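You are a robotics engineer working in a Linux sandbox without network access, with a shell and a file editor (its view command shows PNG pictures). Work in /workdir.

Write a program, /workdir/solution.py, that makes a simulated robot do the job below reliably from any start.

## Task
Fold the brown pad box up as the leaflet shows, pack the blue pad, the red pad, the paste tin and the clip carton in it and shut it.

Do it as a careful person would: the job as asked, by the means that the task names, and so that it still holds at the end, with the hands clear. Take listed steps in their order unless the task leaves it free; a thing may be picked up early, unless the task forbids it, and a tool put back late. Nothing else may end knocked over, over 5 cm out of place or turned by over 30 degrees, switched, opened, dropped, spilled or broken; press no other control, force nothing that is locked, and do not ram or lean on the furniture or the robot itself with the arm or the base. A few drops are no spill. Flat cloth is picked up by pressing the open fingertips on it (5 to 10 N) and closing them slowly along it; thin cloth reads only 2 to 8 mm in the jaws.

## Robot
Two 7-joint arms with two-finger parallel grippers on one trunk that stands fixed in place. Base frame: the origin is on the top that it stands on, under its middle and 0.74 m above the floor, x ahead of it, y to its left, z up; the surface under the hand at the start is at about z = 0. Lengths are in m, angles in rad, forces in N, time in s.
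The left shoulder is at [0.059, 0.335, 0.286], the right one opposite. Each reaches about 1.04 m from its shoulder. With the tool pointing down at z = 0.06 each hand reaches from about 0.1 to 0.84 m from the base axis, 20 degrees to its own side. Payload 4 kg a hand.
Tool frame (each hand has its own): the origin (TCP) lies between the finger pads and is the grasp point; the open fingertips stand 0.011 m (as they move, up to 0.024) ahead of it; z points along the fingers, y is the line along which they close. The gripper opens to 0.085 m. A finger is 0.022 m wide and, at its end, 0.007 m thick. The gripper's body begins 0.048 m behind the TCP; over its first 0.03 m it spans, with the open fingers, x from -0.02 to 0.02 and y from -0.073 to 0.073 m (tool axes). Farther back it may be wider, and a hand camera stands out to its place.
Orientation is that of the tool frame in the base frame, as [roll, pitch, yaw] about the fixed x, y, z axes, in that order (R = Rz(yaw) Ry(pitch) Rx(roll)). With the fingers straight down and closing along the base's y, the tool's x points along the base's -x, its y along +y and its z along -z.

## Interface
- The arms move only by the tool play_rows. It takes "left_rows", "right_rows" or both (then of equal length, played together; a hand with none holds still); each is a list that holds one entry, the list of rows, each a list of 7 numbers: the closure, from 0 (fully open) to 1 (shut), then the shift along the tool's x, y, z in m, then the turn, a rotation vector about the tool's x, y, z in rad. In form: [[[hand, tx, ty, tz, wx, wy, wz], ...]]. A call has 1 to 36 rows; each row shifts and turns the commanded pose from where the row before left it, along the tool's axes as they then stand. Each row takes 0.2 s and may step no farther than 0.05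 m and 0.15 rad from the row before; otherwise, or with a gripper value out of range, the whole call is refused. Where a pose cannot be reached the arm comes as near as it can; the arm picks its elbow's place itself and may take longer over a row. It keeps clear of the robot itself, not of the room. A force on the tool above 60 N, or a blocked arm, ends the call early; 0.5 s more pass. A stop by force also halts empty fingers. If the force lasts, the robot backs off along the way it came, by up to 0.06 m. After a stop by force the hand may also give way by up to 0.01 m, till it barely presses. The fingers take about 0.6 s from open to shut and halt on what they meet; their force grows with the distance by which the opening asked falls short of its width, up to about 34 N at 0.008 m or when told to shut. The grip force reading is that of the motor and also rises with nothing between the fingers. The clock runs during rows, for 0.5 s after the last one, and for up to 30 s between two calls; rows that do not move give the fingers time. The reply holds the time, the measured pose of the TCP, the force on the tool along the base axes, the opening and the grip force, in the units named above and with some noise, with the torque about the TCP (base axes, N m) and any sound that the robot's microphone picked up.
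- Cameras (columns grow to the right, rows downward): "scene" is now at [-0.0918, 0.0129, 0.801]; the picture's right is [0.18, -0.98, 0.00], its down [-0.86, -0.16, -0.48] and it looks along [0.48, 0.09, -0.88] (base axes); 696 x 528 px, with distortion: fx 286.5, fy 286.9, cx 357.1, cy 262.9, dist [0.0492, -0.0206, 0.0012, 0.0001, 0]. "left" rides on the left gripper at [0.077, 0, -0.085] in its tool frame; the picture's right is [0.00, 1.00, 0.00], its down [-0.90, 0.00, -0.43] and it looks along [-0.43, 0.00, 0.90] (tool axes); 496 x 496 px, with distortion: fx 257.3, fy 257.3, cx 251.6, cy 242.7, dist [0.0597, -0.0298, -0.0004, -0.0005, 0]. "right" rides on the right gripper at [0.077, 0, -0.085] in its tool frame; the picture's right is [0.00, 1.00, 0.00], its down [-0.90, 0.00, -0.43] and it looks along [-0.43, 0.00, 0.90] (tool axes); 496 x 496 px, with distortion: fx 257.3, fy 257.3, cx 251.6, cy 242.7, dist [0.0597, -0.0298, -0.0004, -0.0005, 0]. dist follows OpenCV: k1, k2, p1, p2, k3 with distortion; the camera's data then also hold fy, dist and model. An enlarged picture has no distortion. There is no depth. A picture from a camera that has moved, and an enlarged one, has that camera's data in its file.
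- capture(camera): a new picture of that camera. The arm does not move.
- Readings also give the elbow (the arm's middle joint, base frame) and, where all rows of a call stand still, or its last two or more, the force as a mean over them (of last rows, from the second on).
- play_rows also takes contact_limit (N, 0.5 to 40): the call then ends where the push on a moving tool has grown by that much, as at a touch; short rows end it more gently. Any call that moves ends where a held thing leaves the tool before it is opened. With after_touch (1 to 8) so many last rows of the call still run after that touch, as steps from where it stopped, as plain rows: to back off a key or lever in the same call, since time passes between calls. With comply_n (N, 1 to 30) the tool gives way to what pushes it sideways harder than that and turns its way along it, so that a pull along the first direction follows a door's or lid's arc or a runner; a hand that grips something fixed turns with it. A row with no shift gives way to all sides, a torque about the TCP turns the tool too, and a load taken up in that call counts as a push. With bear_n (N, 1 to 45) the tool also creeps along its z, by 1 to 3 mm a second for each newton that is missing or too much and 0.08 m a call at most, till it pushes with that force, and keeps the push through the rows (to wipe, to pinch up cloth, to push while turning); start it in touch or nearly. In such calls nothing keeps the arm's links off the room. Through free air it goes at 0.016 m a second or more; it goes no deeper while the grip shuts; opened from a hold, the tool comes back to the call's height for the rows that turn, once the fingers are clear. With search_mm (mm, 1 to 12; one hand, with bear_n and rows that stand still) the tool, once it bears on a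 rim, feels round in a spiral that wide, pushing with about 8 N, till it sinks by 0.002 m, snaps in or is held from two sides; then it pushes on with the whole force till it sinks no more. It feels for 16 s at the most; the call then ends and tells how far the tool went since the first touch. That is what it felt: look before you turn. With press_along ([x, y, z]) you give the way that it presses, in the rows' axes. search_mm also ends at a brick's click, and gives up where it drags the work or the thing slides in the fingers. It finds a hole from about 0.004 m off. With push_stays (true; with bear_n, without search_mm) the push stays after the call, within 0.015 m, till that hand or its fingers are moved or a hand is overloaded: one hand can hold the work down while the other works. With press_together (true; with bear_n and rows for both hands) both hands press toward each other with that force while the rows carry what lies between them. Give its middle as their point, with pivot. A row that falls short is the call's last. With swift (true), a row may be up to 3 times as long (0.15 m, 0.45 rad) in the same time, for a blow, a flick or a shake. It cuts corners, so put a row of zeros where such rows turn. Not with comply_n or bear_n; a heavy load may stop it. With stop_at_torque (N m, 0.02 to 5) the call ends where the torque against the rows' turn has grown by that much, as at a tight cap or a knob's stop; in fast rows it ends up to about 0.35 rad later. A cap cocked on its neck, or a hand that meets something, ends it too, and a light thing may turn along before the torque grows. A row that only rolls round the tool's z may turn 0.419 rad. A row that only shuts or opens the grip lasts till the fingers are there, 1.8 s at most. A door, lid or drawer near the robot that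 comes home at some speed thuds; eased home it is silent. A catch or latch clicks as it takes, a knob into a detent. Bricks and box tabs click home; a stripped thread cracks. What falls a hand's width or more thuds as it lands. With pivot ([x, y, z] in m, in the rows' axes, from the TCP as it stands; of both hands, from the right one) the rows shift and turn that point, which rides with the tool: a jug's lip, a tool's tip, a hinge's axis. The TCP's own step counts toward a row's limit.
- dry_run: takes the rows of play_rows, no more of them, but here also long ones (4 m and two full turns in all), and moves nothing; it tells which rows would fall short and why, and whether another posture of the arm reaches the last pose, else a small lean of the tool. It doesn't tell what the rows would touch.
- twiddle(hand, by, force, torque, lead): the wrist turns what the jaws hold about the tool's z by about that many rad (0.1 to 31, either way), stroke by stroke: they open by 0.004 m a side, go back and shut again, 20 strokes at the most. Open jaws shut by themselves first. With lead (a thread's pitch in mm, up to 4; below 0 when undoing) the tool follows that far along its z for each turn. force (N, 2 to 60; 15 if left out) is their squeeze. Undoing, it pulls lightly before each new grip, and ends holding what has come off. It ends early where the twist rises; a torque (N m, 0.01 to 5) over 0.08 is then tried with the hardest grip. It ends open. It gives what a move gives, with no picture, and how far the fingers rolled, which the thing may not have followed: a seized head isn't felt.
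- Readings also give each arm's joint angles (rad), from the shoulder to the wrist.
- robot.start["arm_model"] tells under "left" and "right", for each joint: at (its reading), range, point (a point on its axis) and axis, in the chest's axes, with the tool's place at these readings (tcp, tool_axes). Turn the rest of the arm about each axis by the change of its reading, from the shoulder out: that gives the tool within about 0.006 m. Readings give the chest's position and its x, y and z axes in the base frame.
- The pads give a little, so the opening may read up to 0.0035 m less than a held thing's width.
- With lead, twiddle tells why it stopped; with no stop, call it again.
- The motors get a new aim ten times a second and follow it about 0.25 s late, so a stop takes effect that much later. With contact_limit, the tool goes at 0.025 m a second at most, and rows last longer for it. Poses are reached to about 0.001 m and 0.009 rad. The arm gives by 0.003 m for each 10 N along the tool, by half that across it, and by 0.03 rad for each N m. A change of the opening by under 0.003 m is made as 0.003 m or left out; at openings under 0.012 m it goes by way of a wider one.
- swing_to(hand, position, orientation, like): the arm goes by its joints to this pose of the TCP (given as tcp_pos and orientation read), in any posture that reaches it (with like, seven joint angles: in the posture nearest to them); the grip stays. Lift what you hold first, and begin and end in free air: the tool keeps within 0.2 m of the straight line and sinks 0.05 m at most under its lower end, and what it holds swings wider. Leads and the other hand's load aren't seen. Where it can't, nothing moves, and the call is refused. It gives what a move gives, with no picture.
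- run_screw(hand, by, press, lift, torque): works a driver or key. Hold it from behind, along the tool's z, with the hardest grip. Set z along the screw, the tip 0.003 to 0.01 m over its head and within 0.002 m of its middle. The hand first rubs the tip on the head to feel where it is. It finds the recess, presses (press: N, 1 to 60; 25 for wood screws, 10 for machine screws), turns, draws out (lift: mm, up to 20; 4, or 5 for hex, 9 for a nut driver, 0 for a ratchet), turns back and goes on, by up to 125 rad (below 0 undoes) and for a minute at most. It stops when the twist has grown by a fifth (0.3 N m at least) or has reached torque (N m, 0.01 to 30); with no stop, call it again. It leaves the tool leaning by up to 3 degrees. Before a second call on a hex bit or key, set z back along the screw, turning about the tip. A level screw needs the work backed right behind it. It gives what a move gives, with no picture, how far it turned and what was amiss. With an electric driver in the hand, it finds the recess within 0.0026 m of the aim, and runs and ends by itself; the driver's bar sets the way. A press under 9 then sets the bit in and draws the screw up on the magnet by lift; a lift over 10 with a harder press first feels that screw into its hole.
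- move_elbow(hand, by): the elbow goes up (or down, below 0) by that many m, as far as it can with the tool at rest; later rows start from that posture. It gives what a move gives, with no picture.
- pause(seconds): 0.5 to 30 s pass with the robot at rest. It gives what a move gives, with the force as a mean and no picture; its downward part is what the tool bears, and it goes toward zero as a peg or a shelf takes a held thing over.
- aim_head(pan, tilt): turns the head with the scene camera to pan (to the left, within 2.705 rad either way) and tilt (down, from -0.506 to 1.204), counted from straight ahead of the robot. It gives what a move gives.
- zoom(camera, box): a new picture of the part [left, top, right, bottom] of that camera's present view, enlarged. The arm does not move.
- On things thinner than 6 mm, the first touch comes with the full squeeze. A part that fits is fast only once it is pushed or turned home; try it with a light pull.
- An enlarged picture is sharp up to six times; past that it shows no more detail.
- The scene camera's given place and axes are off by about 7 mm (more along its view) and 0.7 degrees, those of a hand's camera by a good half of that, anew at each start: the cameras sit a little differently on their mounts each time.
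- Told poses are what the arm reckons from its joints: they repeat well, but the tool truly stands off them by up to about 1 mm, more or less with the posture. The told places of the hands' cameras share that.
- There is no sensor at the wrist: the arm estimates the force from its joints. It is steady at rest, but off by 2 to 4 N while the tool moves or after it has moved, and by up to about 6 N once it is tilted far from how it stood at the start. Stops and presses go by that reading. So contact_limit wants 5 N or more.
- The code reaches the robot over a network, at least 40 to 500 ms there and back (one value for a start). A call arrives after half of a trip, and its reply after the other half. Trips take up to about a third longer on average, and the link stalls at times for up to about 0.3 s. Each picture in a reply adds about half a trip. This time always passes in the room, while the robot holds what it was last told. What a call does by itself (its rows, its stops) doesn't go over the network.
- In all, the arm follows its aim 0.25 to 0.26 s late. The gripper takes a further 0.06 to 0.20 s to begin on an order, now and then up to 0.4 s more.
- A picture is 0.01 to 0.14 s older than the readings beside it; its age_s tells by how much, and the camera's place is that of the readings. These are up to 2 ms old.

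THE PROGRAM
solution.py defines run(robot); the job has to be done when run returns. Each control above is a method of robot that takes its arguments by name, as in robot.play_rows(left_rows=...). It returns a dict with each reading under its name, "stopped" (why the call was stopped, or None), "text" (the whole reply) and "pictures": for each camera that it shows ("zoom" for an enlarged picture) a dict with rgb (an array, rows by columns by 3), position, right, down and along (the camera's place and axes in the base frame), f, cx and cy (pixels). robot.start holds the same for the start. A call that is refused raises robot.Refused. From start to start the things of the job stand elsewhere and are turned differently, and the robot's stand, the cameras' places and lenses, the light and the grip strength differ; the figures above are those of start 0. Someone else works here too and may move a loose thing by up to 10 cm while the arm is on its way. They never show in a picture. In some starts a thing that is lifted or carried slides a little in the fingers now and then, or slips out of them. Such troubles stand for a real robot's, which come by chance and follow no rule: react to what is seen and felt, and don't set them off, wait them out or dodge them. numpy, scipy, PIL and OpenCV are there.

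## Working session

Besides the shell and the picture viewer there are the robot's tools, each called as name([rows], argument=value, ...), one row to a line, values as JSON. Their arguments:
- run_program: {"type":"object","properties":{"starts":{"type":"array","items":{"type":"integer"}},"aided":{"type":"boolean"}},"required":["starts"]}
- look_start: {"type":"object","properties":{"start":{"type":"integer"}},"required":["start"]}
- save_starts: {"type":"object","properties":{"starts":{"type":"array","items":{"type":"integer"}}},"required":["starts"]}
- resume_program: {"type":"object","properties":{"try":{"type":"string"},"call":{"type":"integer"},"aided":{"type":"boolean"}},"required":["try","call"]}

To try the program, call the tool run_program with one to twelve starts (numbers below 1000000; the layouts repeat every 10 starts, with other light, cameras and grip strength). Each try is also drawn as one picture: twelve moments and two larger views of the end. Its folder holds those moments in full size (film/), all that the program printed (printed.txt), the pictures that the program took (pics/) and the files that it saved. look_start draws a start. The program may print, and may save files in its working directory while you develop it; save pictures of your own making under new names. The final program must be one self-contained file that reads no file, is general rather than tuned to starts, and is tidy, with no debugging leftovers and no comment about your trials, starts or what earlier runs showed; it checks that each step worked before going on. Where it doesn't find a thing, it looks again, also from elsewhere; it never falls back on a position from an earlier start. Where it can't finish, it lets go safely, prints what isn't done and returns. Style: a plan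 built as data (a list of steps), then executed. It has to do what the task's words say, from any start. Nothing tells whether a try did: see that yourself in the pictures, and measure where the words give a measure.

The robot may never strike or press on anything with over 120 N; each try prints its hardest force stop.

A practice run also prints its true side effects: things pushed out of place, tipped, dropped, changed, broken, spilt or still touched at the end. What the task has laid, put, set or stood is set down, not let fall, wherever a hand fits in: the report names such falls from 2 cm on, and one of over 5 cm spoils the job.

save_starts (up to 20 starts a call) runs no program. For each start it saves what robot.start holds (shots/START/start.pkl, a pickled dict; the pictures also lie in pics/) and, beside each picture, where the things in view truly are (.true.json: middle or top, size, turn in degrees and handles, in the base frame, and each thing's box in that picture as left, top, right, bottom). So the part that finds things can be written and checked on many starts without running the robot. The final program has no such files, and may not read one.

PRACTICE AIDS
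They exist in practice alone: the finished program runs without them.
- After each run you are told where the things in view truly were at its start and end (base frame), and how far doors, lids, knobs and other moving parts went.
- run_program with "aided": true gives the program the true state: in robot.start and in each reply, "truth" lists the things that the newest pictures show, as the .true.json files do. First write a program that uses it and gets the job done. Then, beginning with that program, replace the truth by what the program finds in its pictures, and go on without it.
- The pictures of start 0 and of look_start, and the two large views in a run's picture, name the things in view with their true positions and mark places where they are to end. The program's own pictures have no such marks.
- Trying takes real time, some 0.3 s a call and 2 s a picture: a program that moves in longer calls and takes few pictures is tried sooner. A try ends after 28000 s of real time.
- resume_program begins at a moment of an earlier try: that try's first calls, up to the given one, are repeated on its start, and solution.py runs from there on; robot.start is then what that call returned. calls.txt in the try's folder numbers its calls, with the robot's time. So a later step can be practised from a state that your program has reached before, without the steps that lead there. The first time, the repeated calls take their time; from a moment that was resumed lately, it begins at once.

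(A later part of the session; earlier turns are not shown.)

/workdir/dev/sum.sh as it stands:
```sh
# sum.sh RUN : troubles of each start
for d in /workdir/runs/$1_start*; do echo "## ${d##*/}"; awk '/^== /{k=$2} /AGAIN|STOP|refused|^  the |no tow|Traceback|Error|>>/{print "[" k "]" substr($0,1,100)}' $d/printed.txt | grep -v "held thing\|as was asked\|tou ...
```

run_program(starts=[34,52,44,46,48,49], aided=true)

```text
start 34: the program ran to its end; ended at 1009 s after 641 calls; force stops 0; side effects: none; picture: runs/062_start34/film.png
truly, at the start (base frame, m): brown pad box middle [0.264, -0.018, 0.002], turned 92.0 degrees; blue pad middle [0.43, 0.238, 0.021], turned 89.0 degrees; brown pad box inside top [0.262, -0.018, 0.003], turned 92.0 degrees; red pad middle [0.353, 0.242, 0.021], turned 84.0 degrees; paste tin middle [0.274, 0.246, 0.023], turned 95.0 degrees; clip carton middle [0.199, 0.249, 0.023], turned 91.0 degrees; brown pad box wall top middle [0.374, -0.015, 0.002], turned to -0.0 degrees (shut 90.0, open 0.0); brown pad box inner wall middle [0.399, -0.014, 0.002], turned to -0.0 degrees (shut 90.0, open 0.0); brown pad box front wall middle [0.35, -0.015, 0.002], turned to -0.0 degrees (shut 90.0, open 0.0); brown pad box right front ear middle [0.347, 0.125, 0.002], turned to -0.0 degrees (shut 90.0, open 0.0); brown pad box left front ear middle [0.356, -0.156, 0.002], turned to -0.0 degrees (shut 90.0, open 0.0); brown pad box right side middle [0.259, 0.122, 0.002], turned to 0.0 degrees (shut 90.0, open 0.0); brown pad box left side middle [0.268, -0.159, 0.002], turned to 0.0 degrees (shut 90.0, open 0.0); brown pad box back wall middle [0.178, -0.021, 0.002], turned to -0.0 degrees (shut 90.0, open 0.0);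 brown pad box right back ear middle [0.174, 0.119, 0.002], turned to 0.0 degrees (shut 90.0, open 0.0); pad kit board middle [0.314, 0.244, 0.006], turned 87.0 degrees
truly, at the end (base frame, m): brown pad box middle [0.392, -0.208, 0.002], turned 46.0 degrees; brown pad box left front ear middle [0.373, -0.317, 0.023], turned to 89.5 degrees (shut 90.0, open 0.0); brown pad box wall top middle [0.436, -0.25, 0.045], turned to 81.0 degrees (shut 90.0, open 0.0); brown pad box left lid wing middle [0.311, -0.287, 0.03], turned to 94.7 degrees (shut 90.0, open 0.0); brown pad box left side middle [0.31, -0.294, 0.023], turned to 89.0 degrees (shut 90.0, open 0.0); brown pad box lid flap middle [0.43, -0.244, 0.031], turned to 87.6 degrees (shut 90.0, open 0.0); brown pad box front wall middle [0.439, -0.252, 0.023], turned to 89.4 degrees (shut 90.0, open 0.0); brown pad box right back ear middle [0.414, -0.097, 0.023], turned to 89.3 degrees (shut 90.0, open 0.0); brown pad box inner wall middle [0.434, -0.247, 0.025], turned to 97.9 degrees (shut 90.0, open 0.0); brown pad box lid middle [0.387, -0.203, 0.046], turned to 91.5 degrees (shut 90.0, open 0.0); brown pad box back wall middle [0.345, -0.163, 0.023], turned to 86.9 degrees (shut 90.0, open 0.0); pad kit board middle [0.314, 0.244, 0.006], turned 87.0 degrees; brown pad box right lid wing middle [0.467, -0.123, 0.03], turned to 95.3 degrees (shut 90.0, open 0.0); brown pad box left back ear middle [0.283, -0.234, 0.023], turned to 89.3 degrees (shut 90.0, open 0.0); brown pad box right side middle [0.475, -0.121, 0.023], turned to 88.8 degrees (shut 90.0, open 0.0); beige shorts middle [0.222, -0.629, 0.036], its own corners (two of the hem, then the upper outer ends) [[0.272, -0.641, 0.001], [0.266, -0.524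, 0.001], [0.156, -0.511, 0.004], [0.134, -0.66, 0.002]], the middle of its top edge [0.202, -0.553, 0.001], 17% lying open
truly, parts that move: brown pad box wall top turns from 90 (shut) to 0 (open) degrees: -0 at the start, -0.1 to 119.6 on the way, 81 at the end; brown pad box inner wall turns from 90 (shut) to 0 (open) degrees: -0 at the start, -2.1 to 108.9 on the way, 97.9 at the end; brown pad box front wall turns from 90 (shut) to 0 (open) degrees: -0 at the start, -0.1 to 92.5 on the way, 89.4 at the end; brown pad box right front ear turns from 90 (shut) to 0 (open) degrees: -0 at the start, -34.5 to 154.8 on the way, 89.5 at the end; brown pad box left front ear turns from 90 (shut) to 0 (open) degrees: -0 at the start, -59.9 to 145.8 on the way, 89.5 at the end; brown pad box right side turns from 90 (shut) to 0 (open) degrees: 0 at the start, 0 to 148.7 on the way, 88.8 at the end; brown pad box left side turns from 90 (shut) to 0 (open) degrees: 0 at the start, 0 to 156.8 on the way, 89 at the end; brown pad box back wall turns from 90 (shut) to 0 (open) degrees: -0 at the start, -0.2 to 90.6 on the way, 86.9 at the end
628 987s
  work1712 B87 L91 T88 | lag [2 0 4] F [ 1 -2  5] w0 | 0.392 -0.208 -43 #630 990s
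  work1713 B87 L92 T88 | lag [0 0 0] F [-2 -3  1] w0 | 0.392 -0.208 -43 #631 992s
   SEE 0.78 err [ 0.9  1.2 -0.1] moved 0.002 | [87, 93, 87, 99, 95] 373 | [87, 93, 54, 62, 96] 397 #636
  REST    B87 L92 T88 | lag [-1  0 -1] F [ 1 -1 -1] w0 | 0.392 -0.208 -43 #636 994s
  END     F89 R81 I98 B87 L92 T88 lS89 rS89 lfe90 rfe90 lbe89 rbe89 lW95 rW95 | lag [0 0 0] F [-1  0  1] w0 | 0.392 -0.208 -43 #641 1009s
------------------------------------------------------------------------------------------------------------------------------------------------------------------------------------------------------------------------------------------------------------------------------------------------------------------------------------------------------------------------------------------------------------------------------------------------------------------------------------------------------------------------------------------------------------------------------------------------------------------------------------------------------------------------------------------------------------------------------------------------------------------------------------------------------------------------------------------------------------------------------------------------------------------------------------------------------------------------------------------------------------------------------------------------------------------------------------------------------------------------------------------------------------------------------------------------------------------------------------------------------------------------------------------------------------------------------------------------------------------------------------------------------------------------------------------------------------------------------------------------------------------------------------------------------------------------------------------------------------------------------------------------------------------------------------------------------------------------------------------------------------------------------------------------------------------------------------------------------------------------------------------------------------------------------------------------------------------------------------------------------------------------------------------------------------------------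--------

start 52: the program ran to its end; ended at 984 s after 664 calls; force stops 0; side effects: none; picture: runs/062_start52/film.png
truly, at the start (base frame, m): brown pad box middle [0.294, -0.037, 0.002], turned 79.0 degrees; blue pad middle [0.418, 0.28, 0.021], turned 90.0 degrees; brown pad box inside top [0.293, -0.037, 0.003], turned 79.0 degrees; red pad middle [0.341, 0.283, 0.021], turned 85.0 degrees; paste tin middle [0.261, 0.285, 0.023], turned 96.0 degrees; clip carton middle [0.186, 0.288, 0.023], turned 92.0 degrees; brown pad box right front ear middle [0.407, 0.085, 0.002], turned to -0.0 degrees (shut 90.0, open 0.0); brown pad box right side middle [0.32, 0.101, 0.002], turned to 0.0 degrees (shut 90.0, open 0.0); brown pad box front wall middle [0.379, -0.053, 0.002], turned to -0.0 degrees (shut 90.0, open 0.0); brown pad box wall top middle [0.403, -0.058, 0.002], turned to -0.0 degrees (shut 90.0, open 0.0); brown pad box inner wall middle [0.427, -0.062, 0.002], turned to -0.0 degrees (shut 90.0, open 0.0); brown pad box right back ear middle [0.237, 0.117, 0.002], turned to 0.0 degrees (shut 90.0, open 0.0); brown pad box back wall middle [0.21, -0.021, 0.002], turned to -0.0 degrees (shut 90.0, open 0.0); brown pad box right lid wing middle [0.152, 0.122, 0.002], turned to 0.0 degrees (shut 90.0, open 0.0); brown pad box left front ear middle [0.355, -0.191, 0.002], turned to -0.0 degrees (shut 90.0, open 0.0); pad kit board middle [0.301, 0.284, 0.006], turned 88.0 degrees
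truly, at the end (base frame, m): brown pad box middle [0.396, -0.206, 0.002], turned 47.0 degrees; brown pad box left front ear middle [0.377, -0.315, 0.024], turned to 89.5 degrees (shut 90.0, open 0.0); brown pad box wall top middle [0.44, -0.248, 0.045], turned to 81.0 degrees (shut 90.0, open 0.0); brown pad box left lid wing middle [0.315, -0.286, 0.03], turned to 93.1 degrees (shut 90.0, open 0.0); brown pad box left side middle [0.314, -0.293, 0.023], turned to 88.9 degrees (shut 90.0, open 0.0); brown pad box lid flap middle [0.434, -0.242, 0.031], turned to 87.7 degrees (shut 90.0, open 0.0); brown pad box front wall middle [0.443, -0.25, 0.023], turned to 89.4 degrees (shut 90.0, open 0.0); brown pad box inner wall middle [0.437, -0.246, 0.025], turned to 97.9 degrees (shut 90.0, open 0.0); brown pad box lid middle [0.39, -0.201, 0.046], turned to 91.4 degrees (shut 90.0, open 0.0); brown pad box back wall middle [0.348, -0.161, 0.023], turned to 86.9 degrees (shut 90.0, open 0.0); brown pad box right lid wing middle [0.471, -0.121, 0.03], turned to 94.5 degrees (shut 90.0, open 0.0); brown pad box left back ear middle [0.286, -0.234, 0.023], turned to 89.3 degrees (shut 90.0, open 0.0); brown pad box right side middle [0.478, -0.119, 0.023], turned to 88.8 degrees (shut 90.0, open 0.0); pad kit board middle [0.301, 0.284, 0.006], turned 88.0 degrees; beige shorts middle [0.222, -0.629, 0.036], its own corners (two of the hem, then the upper outer ends) [[0.272, -0.641, 0.001], [0.266, -0.524, 0.001], [0.156, -0.511, 0.004], [0.134, -0.66, 0.002]], the middle of its top edge [0.202, -0.553, 0.001], 17% lying open
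truly, parts that move: brown pad box right front ear turns from 90 (shut) to 0 (open) degrees: -0 at the start, -57.1 to 156.5 on the way, 89.5 at the end; brown pad box right side turns from 90 (shut) to 0 (open) degrees: 0 at the start, 0 to 155.1 on the way, 88.8 at the end; brown pad box front wall turns from 90 (shut) to 0 (open) degrees: -0 at the start, -0.1 to 93.1 on the way, 89.4 at the end; brown pad box wall top turns from 90 (shut) to 0 (open) degrees: -0 at the start, -0.1 to 120.9 on the way, 81 at the end; brown pad box inner wall turns from 90 (shut) to 0 (open) degrees: -0 at the start, -6.2 to 108.4 on the way, 97.9 at the end; brown pad box right back ear turns from 90 (shut) to 0 (open) degrees: 0 at the start, -57.1 to 161.7 on the way, 89.3 at the end; brown pad box back wall turns from 90 (shut) to 0 (open) degrees: -0 at the start, -0.2 to 90.6 on the way, 86.9 at the end; brown pad box right lid wing turns from 90 (shut) to 0 (open) degrees: 0 at the start, 0 to 172 on the way, 94.5 at the end
 [ 3 -2  5] w0 | 0.396 -0.206 -43 #653 962s
  work1713 B87 L91 T88 | lag [0 1 0] F [ 1 -2 -3] w0 | 0.396 -0.206 -43 #654 963s
   SEE 0.75 err [-0.6  1.2 -0.2] moved 0.001 | [89, 91, 87, 101, 94] 321 | [89, 91, 63, 89, 95] 328 #659
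  REST    B87 L91 T88 | lag [0 1 0] F [ 0 -2 -2] w0 | 0.396 -0.206 -43 #659 965s
   SEE 0.77 err [-2.2 -0.  -0. ] moved 0.005 #664
  END     F89 R81 I98 B87 L91 T88 lS89 rS89 lfe90 rfe90 lbe89 rbe90 lW94 rW93 | lag [0 0 0] F [ 2 -3  0] w0 | 0.396 -0.206 -43 #664 984s
--------------------------------------------------------------------------------------------------------------------------------------------------------------------------------------------------------------------------------------------------------------------------------------------------------------------------------------------------------------------------------------------------------------------------------------------------------------------------------------------------------------------------------------------------------------------------------------------------------------------------------------------------------------------------------------------------------------------------------------------------------------------------------------------------------------------------------------------------------------------------------------------------------------------------------------------------------------------------------------------------------------------------------------------------------------------------------------------------------------------------------------------------------------------------------------------------------------------------------------------------------------------------------------------------------------------------------------------------------------------------------------------------------------------------------------------------------------------------------------------------------------------------------------------------------------------------------------------------------------------------------------------------------------------------------------------------------------------------------------------------------------------------------------------------------------------------------------------------------------------------------------------------------------------------------------------------------------------------------------------------------------------------------------------------------------------------------

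start 44: the program ran to its end; ended at 1360 s after 706 calls; force stops 0; side effects: none; picture: runs/062_start44/film.png
truly, at the start (base frame, m): brown pad box middle [0.264, -0.018, 0.002], turned 92.0 degrees; blue pad middle [0.43, 0.238, 0.021], turned 89.0 degrees; brown pad box inside top [0.262, -0.018, 0.003], turned 92.0 degrees; red pad middle [0.353, 0.242, 0.021], turned 84.0 degrees; paste tin middle [0.274, 0.246, 0.023], turned 95.0 degrees; clip carton middle [0.199, 0.249, 0.023], turned 91.0 degrees; brown pad box wall top middle [0.374, -0.015, 0.002], turned to -0.0 degrees (shut 90.0, open 0.0); brown pad box inner wall middle [0.399, -0.014, 0.002], turned to -0.0 degrees (shut 90.0, open 0.0); brown pad box front wall middle [0.35, -0.015, 0.002], turned to -0.0 degrees (shut 90.0, open 0.0); brown pad box left front ear middle [0.356, -0.156, 0.002], turned to -0.0 degrees (shut 90.0, open 0.0); brown pad box right front ear middle [0.347, 0.125, 0.002], turned to -0.0 degrees (shut 90.0, open 0.0); brown pad box left side middle [0.268, -0.159, 0.002], turned to 0.0 degrees (shut 90.0, open 0.0); brown pad box right side middle [0.259, 0.122, 0.002], turned to 0.0 degrees (shut 90.0, open 0.0); brown pad box back wall middle [0.178, -0.021, 0.002], turned to -0.0 degrees (shut 90.0, open 0.0); pad kit board middle [0.314, 0.244, 0.006], turned 87.0 degrees; brown pad box left back ear middle [0.183, -0.161, 0.002], turned to 0.0 degrees (shut 90.0, open 0.0)
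truly, at the end (base frame, m): brown pad box middle [0.38, -0.208, 0.002], turned 46.0 degrees; brown pad box left front ear middle [0.359, -0.316, 0.023], turned to 89.5 degrees (shut 90.0, open 0.0); brown pad box wall top middle [0.424, -0.251, 0.045], turned to 81.4 degrees (shut 90.0, open 0.0); brown pad box lid flap middle [0.418, -0.245, 0.034], turned to 88.9 degrees (shut 90.0, open 0.0); brown pad box left lid wing middle [0.299, -0.285, 0.033], turned to 97.0 degrees (shut 90.0, open 0.0); brown pad box front wall middle [0.426, -0.253, 0.023], turned to 89.4 degrees (shut 90.0, open 0.0); brown pad box left side middle [0.297, -0.293, 0.023], turned to 89.6 degrees (shut 90.0, open 0.0); brown pad box inner wall middle [0.421, -0.248, 0.025], turned to 97.6 degrees (shut 90.0, open 0.0); brown pad box lid middle [0.375, -0.202, 0.048], turned to 89.7 degrees (shut 90.0, open 0.0); brown pad box back wall middle [0.334, -0.162, 0.023], turned to 86.7 degrees (shut 90.0, open 0.0); brown pad box right lid wing middle [0.456, -0.125, 0.033], turned to 98.1 degrees (shut 90.0, open 0.0); pad kit board middle [0.314, 0.244, 0.006], turned 87.0 degrees; brown pad box right side middle [0.464, -0.123, 0.023], turned to 89.7 degrees (shut 90.0, open 0.0); brown pad box left back ear middle [0.27, -0.233, 0.023], turned to 89.3 degrees (shut 90.0, open 0.0); beige shorts middle [0.222, -0.629, 0.036], its own corners (two of the hem, then the upper outer ends) [[0.272, -0.641, 0.001], [0.266, -0.524, 0.001], [0.156, -0.511, 0.004], [0.134, -0.66, 0.002]], the middle of its top edge [0.202, -0.553, 0.001], 17% lying open
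truly, parts that move: brown pad box wall top turns from 90 (shut) to 0 (open) degrees: -0 at the start, -0.1 to 127.5 on the way, 81.4 at the end; brown pad box inner wall turns from 90 (shut) to 0 (open) degrees: -0 at the start, -6.3 to 109 on the way, 97.6 at the end; brown pad box front wall turns from 90 (shut) to 0 (open) degrees: -0 at the start, -0.1 to 93.1 on the way, 89.4 at the end; brown pad box left front ear turns from 90 (shut) to 0 (open) degrees: -0 at the start, -60.7 to 147.3 on the way, 89.5 at the end; brown pad box right front ear turns from 90 (shut) to 0 (open) degrees: -0 at the start, -56.1 to 152.1 on the way, 89.5 at the end; brown pad box left side turns from 90 (shut) to 0 (open) degrees: 0 at the start, 0 to 157.1 on the way, 89.6 at the end; brown pad box right side turns from 90 (shut) to 0 (open) degrees: 0 at the start, 0 to 154.9 on the way, 89.7 at the end; brown pad box back wall turns from 90 (shut) to 0 (open) degrees: -0 at the start, -0.2 to 90.6 on the way, 86.7 at the end
] w0 | 0.374 -0.200 -45 #693 1332s
  work1712 B87 L90 T89 | lag [2 0 5] F [7 1 7] w0 | 0.380 -0.208 -45 #695 1335s
  work1713 B87 L90 T89 | lag [0 0 1] F [ 3 -1 -2] w0 | 0.380 -0.208 -45 #696 1337s
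   SEE 0.74 err [-0.3  1.1  0.3] moved 0.011 | [88, 94, 62, 102, 97] 325 #701
  REST    B87 L90 T89 | lag [-1  0  0] F [ 4 -2  0] w0 | 0.380 -0.208 -45 #701 1340s
  END     F89 R81 I98 B87 L90 T89 lS90 rS90 lfe90 rfe90 lbe89 rbe89 lW98 rW97 | lag [0 0 0] F [ 2 -2 -1] w0 | 0.380 -0.208 -44 #706 1358s
--------------------------------------------------------------------------------------------------------------------------------------------------------------------------------------------------------------------------------------------------------------------------------------------------------------------------------------------------------------------------------------------------------------------------------------------------------------------------------------------------------------------------------------------------------------------------------------------------------------------------------------------------------------------------------------------------------------------------------------------------------------------------------------------------------------------------------------------------------------------------------------------------------------------------------------------------------------------------------------------------------------------------------------------------------------------------------------------------------------------------------------------------------------------------------------------------------------------------------------------------------------------------------------------------------------------------------------------------------------------------------------------------------------------------------------------------------------------------------------------------------------------------------------------------------------------------------------------------------------------------------------------------------------------------------------------------------------------------------------------------------------------------------------------------------------------------------------------------------------------------------------------------------------------------------------------------------------------------------------------------------------------------------------------------------------------------------

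start 46: the program ran to its end; ended at 1284 s after 739 calls; force stops 0; side effects: none; picture: runs/062_start46/film.png
truly, at the start (base frame, m): brown pad box middle [0.272, -0.043, 0.002], turned 106.0 degrees; blue pad middle [0.43, 0.229, 0.021], turned 88.0 degrees; brown pad box inside top [0.271, -0.043, 0.003], turned 106.0 degrees; red pad middle [0.353, 0.234, 0.021], turned 83.0 degrees; paste tin middle [0.274, 0.239, 0.023], turned 94.0 degrees; clip carton middle [0.199, 0.243, 0.023], turned 90.0 degrees; brown pad box inner wall middle [0.402, -0.005, 0.002], turned to -0.0 degrees (shut 90.0, open 0.0); brown pad box wall top middle [0.379, -0.012, 0.002], turned to -0.0 degrees (shut 90.0, open 0.0); brown pad box front wall middle [0.355, -0.019, 0.002], turned to -0.0 degrees (shut 90.0, open 0.0); brown pad box left front ear middle [0.396, -0.153, 0.002], turned to -0.0 degrees (shut 90.0, open 0.0); brown pad box left side middle [0.311, -0.178, 0.002], turned to 0.0 degrees (shut 90.0, open 0.0); brown pad box right front ear middle [0.317, 0.117, 0.002], turned to -0.0 degrees (shut 90.0, open 0.0); brown pad box back wall middle [0.19, -0.067, 0.002], turned to -0.0 degrees (shut 90.0, open 0.0); brown pad box right side middle [0.233, 0.092, 0.002], turned to 0.0 degrees (shut 90.0, open 0.0); brown pad box left back ear middle [0.23, -0.201, 0.002], turned to 0.0 degrees (shut 90.0, open 0.0); pad kit board middle [0.314, 0.236, 0.006], turned 86.0 degrees
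truly, at the end (base frame, m): brown pad box middle [0.403, -0.22, 0.002], turned 47.0 degrees; brown pad box inside top [0.402, -0.219, 0.003], turned 47.0 degrees; brown pad box left front ear middle [0.385, -0.328, 0.023], turned to 89.5 degrees (shut 90.0, open 0.0); brown pad box wall top middle [0.448, -0.261, 0.045], turned to 80.9 degrees (shut 90.0, open 0.0); brown pad box left lid wing middle [0.323, -0.299, 0.032], turned to 96.8 degrees (shut 90.0, open 0.0); brown pad box left side middle [0.322, -0.307, 0.023], turned to 89.8 degrees (shut 90.0, open 0.0); pad kit board middle [0.314, 0.236, 0.006], turned 86.0 degrees; brown pad box lid flap middle [0.442, -0.256, 0.033], turned to 88.5 degrees (shut 90.0, open 0.0); brown pad box front wall middle [0.45, -0.264, 0.023], turned to 89.4 degrees (shut 90.0, open 0.0); brown pad box inner wall middle [0.445, -0.259, 0.025], turned to 98.1 degrees (shut 90.0, open 0.0); brown pad box lid middle [0.398, -0.215, 0.047], turned to 90.3 degrees (shut 90.0, open 0.0); brown pad box left back ear middle [0.294, -0.247, 0.023], turned to 89.3 degrees (shut 90.0, open 0.0); beige shorts middle [0.222, -0.629, 0.036], its own corners (two of the hem, then the upper outer ends) [[0.272, -0.641, 0.001], [0.266, -0.524, 0.001], [0.156, -0.511, 0.004], [0.134, -0.66, 0.002]], the middle of its top edge [0.202, -0.553, 0.001], 17% lying open; brown pad box back wall middle [0.356, -0.175, 0.023], turned to 86.8 degrees (shut 90.0, open 0.0); brown pad box right lid wing middle [0.477, -0.135, 0.032], turned to 97.4 degrees (shut 90.0, open 0.0); brown pad box right side middle [0.485, -0.133, 0.023], turned to 89.9 degrees (shut 90.0, open 0.0)
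truly, parts that move: brown pad box inner wall turns from 90 (shut) to 0 (open) degrees: -0 at the start, -4.5 to 109.2 on the way, 98.1 at the end; brown pad box wall top turns from 90 (shut) to 0 (open) degrees: -0 at the start, -0.1 to 120.2 on the way, 80.9 at the end; brown pad box front wall turns from 90 (shut) to 0 (open) degrees: -0 at the start, -0.1 to 92.7 on the way, 89.4 at the end; brown pad box left front ear turns from 90 (shut) to 0 (open) degrees: -0 at the start, -59.9 to 146.6 on the way, 89.5 at the end; brown pad box left side turns from 90 (shut) to 0 (open) degrees: 0 at the start, 0 to 157.1 on the way, 89.8 at the end; brown pad box right front ear turns from 90 (shut) to 0 (open) degrees: -0 at the start, -70.6 to 151.6 on the way, 89.5 at the end; brown pad box back wall turns from 90 (shut) to 0 (open) degrees: -0 at the start, -0.2 to 90.6 on the way, 86.8 at the end; brown pad box right side turns from 90 (shut) to 0 (open) degrees: 0 at the start, 0 to 158.8 on the way, 89.9 at the end
2 B87 L90 T88 | lag [3 0 5] F [3 0 7] w0 | 0.403 -0.220 -44 #728 1260s
  work1713 B87 L90 T88 | lag [-1  0  0] F [0 0 2] w0 | 0.403 -0.220 -44 #729 1262s
   SEE 0.72 err [1.7 1.  0.9] moved 0.011 | [86, 93, 113, 85, 94] 295 #734
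  REST    B87 L90 T88 | lag [-1  0  0] F [1 1 1] w0 | 0.403 -0.220 -44 #734 1264s
   SEE 0.78 err [ 1.2  0.8 -1.3] moved 0.002 #739
  END     F89 R81 I98 B87 L90 T88 lS90 rS90 lfe90 rfe90 lbe89 rbe89 lW97 rW97 | lag [0 0 0] F [ 2  0 -1] w0 | 0.403 -0.220 -42 #739 1282s
--------------------------------------------------------------------------------------------------------------------------------------------------------------------------------------------------------------------------------------------------------------------------------------------------------------------------------------------------------------------------------------------------------------------------------------------------------------------------------------------------------------------------------------------------------------------------------------------------------------------------------------------------------------------------------------------------------------------------------------------------------------------------------------------------------------------------------------------------------------------------------------------------------------------------------------------------------------------------------------------------------------------------------------------------------------------------------------------------------------------------------------------------------------------------------------------------------------------------------------------------------------------------------------------------------------------------------------------------------------------------------------------------------------------------------------------------------------------------------------------------------------------------------------------------------------------------------------------------------------------------------------------------------------------------------------------------------------------------------------------------------------------------------------------------------------------------------------------------------------------------------------------------------------------------------------------------------------------------------------------------------------------------------------------------------------------------------

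start 48: the program ran to its end; ended at 1270 s after 803 calls; force stops 0; side effects: none; picture: runs/062_start48/film.png
truly, at the start (base frame, m): brown pad box middle [0.072, -0.135, 0.002], turned 48.0 degrees; blue pad middle [0.359, -0.025, 0.021], turned 52.0 degrees; brown pad box inside top [0.071, -0.134, 0.003], turned 48.0 degrees; red pad middle [0.3, 0.024, 0.021], turned 47.0 degrees; paste tin middle [0.239, 0.075, 0.023], turned 58.0 degrees; clip carton middle [0.181, 0.123, 0.023], turned 54.0 degrees; pad kit board middle [0.27, 0.05, 0.006], turned 50.0 degrees; brown pad box right front ear middle [0.232, -0.09, 0.002], turned to -0.0 degrees (shut 90.0, open 0.0); brown pad box inner wall middle [0.172, -0.226, 0.002], turned to -0.0 degrees (shut 90.0, open 0.0); brown pad box wall top middle [0.154, -0.209, 0.002], turned to -0.0 degrees (shut 90.0, open 0.0); brown pad box front wall middle [0.136, -0.193, 0.002], turned to -0.0 degrees (shut 90.0, open 0.0)
truly, at the end (base frame, m): brown pad box middle [-0.147, -0.172, 0.002], turned 136.0 degrees; brown pad box inside top [-0.149, -0.173, 0.003], turned 136.0 degrees; beige shorts middle [-0.429, -0.531, 0.036], its own corners (two of the hem, then the upper outer ends) [[-0.403, -0.575, 0.001], [-0.323, -0.488, 0.001], [-0.392, -0.401, 0.004], [-0.513, -0.491, 0.002]], the middle of its top edge [-0.39, -0.464, 0.001], 17% lying open; brown pad box wall top middle [-0.105, -0.128, 0.045], turned to 82.5 degrees (shut 90.0, open 0.0); pad kit board middle [0.27, 0.05, 0.006], turned 50.0 degrees; brown pad box front wall middle [-0.103, -0.126, 0.023], turned to 89.3 degrees (shut 90.0, open 0.0); brown pad box inner wall middle [-0.108, -0.131, 0.024],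 turned to 96.4 degrees (shut 90.0, open 0.0); brown pad box lid flap middle [-0.111, -0.134, 0.027], turned to 86.3 degrees (shut 90.0, open 0.0); brown pad box lid middle [-0.152, -0.177, 0.044], turned to 93.1 degrees (shut 90.0, open 0.0); brown pad box left lid wing middle [-0.069, -0.254, 0.028], turned to 94.2 degrees (shut 90.0, open 0.0); brown pad box left side middle [-0.062, -0.255, 0.023], turned to 89.2 degrees (shut 90.0, open 0.0); brown pad box back wall middle [-0.193, -0.219, 0.023], turned to 87.1 degrees (shut 90.0, open 0.0); brown pad box right lid wing middle [-0.232, -0.096, 0.028], turned to 94.5 degrees (shut 90.0, open 0.0)
truly, parts that move: brown pad box right front ear turns from 90 (shut) to 0 (open) degrees: -0 at the start, -61.7 to 148 on the way, 89.5 at the end; brown pad box inner wall turns from 90 (shut) to 0 (open) degrees: -0 at the start, -5.3 to 108.1 on the way, 96.4 at the end; brown pad box wall top turns from 90 (shut) to 0 (open) degrees: -0 at the start, -0 to 124.4 on the way, 82.5 at the end; brown pad box front wall turns from 90 (shut) to 0 (open) degrees: -0 at the start, -0.1 to 91.9 on the way, 89.3 at the end; brown pad box back wall turns from 90 (shut) to 0 (open) degrees: -0 at the start, -0.2 to 90.6 on the way, 87.1 at the end; brown pad box right back ear turns from 90 (shut) to 0 (open) degrees: 0 at the start, -61.7 to 160.8 on the way, 89.4 at the end; brown pad box lid turns from 90 (shut) to 0 (open) degrees: -0 at the start, -0.2 to 93.1 on the way, 93.1 at the end; brown pad box right side turns from 90 (shut) to 0 (open) degrees: 0 at the start, 0 to 156.6 on the way, 89.1 at the end
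] F [0 0 6] w0 | -0.149 -0.174 45 #789 1243s
  work1712 B87 L93 T86 | lag [1 1 1] F [2 2 6] w0 | -0.147 -0.172 45 #791 1246s
  work1713 B87 L93 T86 | lag [0 1 0] F [1 2 0] w0 | -0.147 -0.172 45 #792 1247s
   SEE 0.84 err [-1.1  0.1  0.4] moved 0.001 | [91, 91, 87, 87, 87] 505 #797
  REST    B87 L93 T86 | lag [0 1 0] F [3 2 1] w0 | -0.147 -0.172 46 #797 1249s
  END     F89 R82 I96 B87 L93 T86 lS89 rS89 lfe90 rfe90 lbe89 rbe89 lW94 rW94 | lag [0 0 0] F [ 0 -2  1] w0 | -0.147 -0.172 46 #803 1269s
-----------------------------------------------------------------------------------------------------------------------------------------------------------------------------------------------------------------------------------------------------------------------------------------------------------------------------------------------------------------------------------------------------------------------------------------------------------------------------------------------------------------------------------------------------------------------------------------------------------------------------------------------------------------------------------------------------------------------------------------------------------------------------------------------------------------------------------------------------------------------------------------------------------------------------------------------------------------------------------------------------------------------------------------------------------------------------------------------------------------------------------------------------------------------------------------------------------------------------------------------------------------------------------------------------------------------------------------------------------------------------------------------------------------------------------------------------------------------------------------------------------------------------------------------------------------------------------------------------------------------------------------------------------------------------------------------------------------------------------------------------------------------------------------------------------------------------------------------------------------------------------------------------------------------------------------------------------------------------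---------------------------------------------------------------------------------------------------

start 49: the program ran to its end; ended at 166 s after 52 calls; force stops 0; side effects: none; picture: runs/062_start49/film.png
truly, at the start (base frame, m): brown pad box middle [0.305, -0.03, 0.002], turned 75.0 degrees; blue pad middle [0.431, 0.267, 0.021], turned 99.0 degrees; brown pad box inside top [0.304, -0.029, 0.003], turned 75.0 degrees; red pad middle [0.354, 0.258, 0.021], turned 94.0 degrees; paste tin middle [0.275, 0.248, 0.023], turned 105.0 degrees; clip carton middle [0.201, 0.24, 0.023], turned 101.0 degrees; brown pad box right front ear middle [0.426, 0.084, 0.002], turned to -0.0 degrees (shut 90.0, open 0.0); brown pad box front wall middle [0.388, -0.052, 0.002], turned to -0.0 degrees (shut 90.0, open 0.0); brown pad box right side middle [0.341, 0.106, 0.002], turned to 0.0 degrees (shut 90.0, open 0.0); brown pad box wall top middle [0.412, -0.058, 0.002], turned to -0.0 degrees (shut 90.0, open 0.0); brown pad box inner wall middle [0.436, -0.064, 0.002], turned to -0.0 degrees (shut 90.0, open 0.0); pad kit board middle [0.315, 0.253, 0.006], turned 97.0 degrees; brown pad box right back ear middle [0.259, 0.128, 0.002], turned to 0.0 degrees (shut 90.0, open 0.0); brown pad box back wall middle [0.222, -0.008, 0.002], turned to -0.0 degrees (shut 90.0, open 0.0); brown pad box left front ear middle [0.355, -0.188, 0.002], turned to -0.0 degrees (shut 90.0, open 0.0); brown pad box left side middle [0.27, -0.166, 0.002], turned to 0.0 degrees (shut 90.0, open 0.0)
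truly, at the end (base frame, m): brown pad box middle [0.305, -0.03, 0.002], turned 75.0 degrees; blue pad middle [0.431, 0.267, 0.021], turned 99.0 degrees; brown pad box inside top [0.304, -0.029, 0.003], turned 75.0 degrees; red pad middle [0.354, 0.258, 0.021], turned 94.0 degrees; paste tin middle [0.275, 0.248, 0.023], turned 105.0 degrees; clip carton middle [0.201, 0.24, 0.023], turned 101.0 degrees; brown pad box left front ear middle [0.355, -0.188, 0.002], turned to -0.0 degrees (shut 90.0, open 0.0); brown pad box left side middle [0.27, -0.166, 0.002], turned to 0.0 degrees (shut 90.0, open 0.0); brown pad box inner wall middle [0.436, -0.064, 0.002], turned to -0.0 degrees (shut 90.0, open 0.0); brown pad box wall top middle [0.412, -0.058, 0.002], turned to -0.0 degrees (shut 90.0, open 0.0); brown pad box front wall middle [0.388, -0.052, 0.002], turned to -0.0 degrees (shut 90.0, open 0.0); brown pad box left back ear middle [0.187, -0.144, 0.002], turned to 0.0 degrees (shut 90.0, open 0.0); brown pad box back wall middle [0.222, -0.008, 0.002], turned to -0.0 degrees (shut 90.0, open 0.0); brown pad box right front ear middle [0.426, 0.084, 0.002], turned to -0.0 degrees (shut 90.0, open 0.0)
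truly, parts that move: brown pad box right front ear turns from 90 (shut) to 0 (open) degrees: -0 at the start, -0 to -0 on the way, -0 at the end; brown pad box front wall turns from 90 (shut) to 0 (open) degrees: -0 at the start, -0 to -0 on the way, -0 at the end; brown pad box right side turns from 90 (shut) to 0 (open) degrees: 0 at the start, 0 to 0 on the way, 0 at the end; brown pad box wall top turns from 90 (shut) to 0 (open) degrees: -0 at the start, -0 to -0 on the way, -0 at the end; brown pad box inner wall turns from 90 (shut) to 0 (open) degrees: -0 at the start, -0 to -0 on the way, -0 at the end; brown pad box right back ear turns from 90 (shut) to 0 (open) degrees: 0 at the start, 0 to 0 on the way, 0 at the end; brown pad box back wall turns from 90 (shut) to 0 (open) degrees: -0 at the start, -0 to -0 on the way, -0 at the end; brown pad box left front ear turns from 90 (shut) to 0 (open) degrees: -0 at the start, -0 to -0 on the way, -0 at the end
  THING past r0.03 ['0.89', '0.88', '0.86'] [-4. -1.  0.] -74 #51
   THING clip r0.65 ['0.78', '0.40', '0.40'] [-0.  1. -5.] 0 #51
   THING clip r0.03 ['0.93', '0.92', '0.78'] [-4. -2.  0.] 0 #52
Traceback (most recent call last):
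  File "solution.py", line 2562, in prepare
    self.look_round()
    ~~~~~~~~~~~~~~~^^
  File "solution.py", line 2261, in look_round
    raise Failed("the box or one of the things is not to be seen")
<run_path>.Failed: the box or one of the things is not to be seen
--------------------------------------------------------------------------------------------------------------------------------------------------------------------------------------------------------------------------------------------------------------------------------------------------------------------------------------------------------------------------------------------------------------------------------------------------------------------------------------------------------------------------------------------------------------------------------------------------------------------------------------------------------------------------------------------------------------------------------------------------------------------------------------------------------------------------------------------------------------------------------------------------------------------------------------------------------------------------------------------------------------------------------------------------------------------------------------------------------------------------------------------------------------------------------------------------------------------------------------------------------------------------------------------------------------------------------------------------------------------------------------------------------------------------------------------------------------------------------------------------------------------------------------------------------------------------------------------------------------------------------------------------------------------------------------------------------------------------------------------------------------------------------------------------------------------------------------------------------------------------------------------------------------------------------------------------------------------------------------------------------------------------------------------------------------------------------
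```

```bash
cd /workdir; sh dev/sum.sh 062; grep -v '^-*$' runs/062_start49/printed.txt | cut -c1-200 | head -60; ls runs/062_start49 runs/062_start49/pics | head -100
```

```text
## 062_start34
6 [0] refused swing_to 
## 062_start44
6 [0] refused swing_to 
1 [12] AGAIN
1 [15] the paste tin is not between the fingers
## 062_start46
6 [1] refused swing_to 
1 [14] the red pad is not between the fingers
## 062_start48
## 062_start49
1 []Traceback (most recent call last):
## 062_start52
6 [1] refused swing_to 
12 [16] refused swing_to 
  learn [0.93 0.8  0.91 0.85 0.8  0.76] 0.80
   THING blue r0.65 ['0.38', '0.36', '0.35'] [-420. -273.   -5.] -80 #12
   THING red  r0.65 ['0.82', '0.64', '0.64'] [-2.  1. -5.] 1 #12
   THING red  r0.03 ['0.89', '0.89', '0.81'] [-5. -1.  0.] 1 #13
   THING past r0.65 ['0.84', '0.84', '0.83'] [-1.  1. -5.] -89 #13
   THING past r0.03 ['0.90', '0.90', '0.85'] [-6. -2.  0.] -80 #14
   THING clip r0.65 ['0.75', '0.45', '0.44'] [-0.  1. -5.] 0 #14
   THING clip r0.03 ['0.93', '0.79', '0.79'] [-3. -2.  0.] 0 #15
  learn [0.86 0.84 0.83 0.75 0.77] 0.79
   THING blue r0.65 ['0.39', '0.37', '0.36'] [-423. -274.   -5.] -82 #30
   THING red  r0.65 ['0.80', '0.63', '0.52'] [-1.  2. -5.] -0 #30
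   THING red  r0.03 ['0.90', '0.90', '0.79'] [-5. -1.  0.] 1 #31
   THING past r0.65 ['0.86', '0.83', '0.82'] [-2.  1. -5.] -88 #31
   THING past r0.03 ['0.89', '0.89', '0.87'] [-5. -2.  0.] 77 #32
   THING clip r0.65 ['0.67', '0.44', '0.42'] [-0.  1. -5.] 0 #32
   THING clip r0.03 ['0.94', '0.94', '0.84'] [-2. -2.  0.] 0 #33
  learn [0.89 0.82 0.85 0.83 0.76] 0.81
   THING blue r0.65 ['0.39', '0.37', '0.36'] [-420. -274.   -5.] -81 #49
   THING red  r0.65 ['0.77', '0.75', '0.44'] [-1.  2. -5.] -0 #49
   THING red  r0.03 ['0.90', '0.87', '0.76'] [-5. -1.  0.] -0 #50
   THING past r0.65 ['0.86', '0.84', '0.84'] [-3.  1. -5.] -86 #50
   THING past r0.03 ['0.89', '0.88', '0.86'] [-4. -1.  0.] -74 #51
   THING clip r0.65 ['0.78', '0.40', '0.40'] [-0.  1. -5.] 0 #51
   THING clip r0.03 ['0.93', '0.92', '0.78'] [-4. -2.  0.] 0 #52
Traceback (most recent call last):
  File "solution.py", line 2562, in prepare
    self.look_round()
    ~~~~~~~~~~~~~~~^^
  File "solution.py", line 2261, in look_round
    raise Failed("the box or one of the things is not to be seen")
<run_path>.Failed: the box or one of the things is not to be seen
runs/062_start49:
calls.txt
film
film.png
pics
printed.txt
snap_0012_round.pkl
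snap_0012_thing.pkl
snap_0013_thing.pkl
snap_0014_thing.pkl
snap_0015_thing.pkl
snap_0030_round.pkl
snap_0030_thing.pkl
snap_0031_thing.pkl
snap_0032_thing.pkl
snap_0033_thing.pkl
snap_0049_round.pkl
snap_0049_thing.pkl
snap_0050_thing.pkl
snap_0051_thing.pkl
snap_0052_thing.pkl
solution.py

runs/062_start49/pics:
000_left.json
000_left.png
000_right.json
000_right.png
000_scene.json
000_scene.png
002_scene.json
002_scene.png
004_scene.json
004_scene.png
006_scene.json
006_scene.png
008_scene.json
008_scene.png
010_scene.json
010_scene.png
012_scene.json
012_scene.png
013_zoom.json
013_zoom.png
015_zoom.json
015_zoom.png
016_zoom.json
016_zoom.png
023_scene.json
023_scene.png
025_scene.json
025_scene.png
027_scene.json
027_scene.png
029_scene.json
029_scene.png
031_scene.json
031_scene.png
033_scene.json
033_scene.png
034_zoom.json
034_zoom.png
036_zoom.json
036_zoom.png
037_zoom.json
037_zoom.png
045_scene.json
045_scene.png
047_scene.json
047_scene.png
049_scene.json
049_scene.png
051_scene.json
051_scene.png
053_scene.json
053_scene.png
055_scene.json
055_scene.png
056_zoom.json
056_zoom.png
058_zoom.json
058_zoom.png
059_zoom.json
059_zoom.png
```

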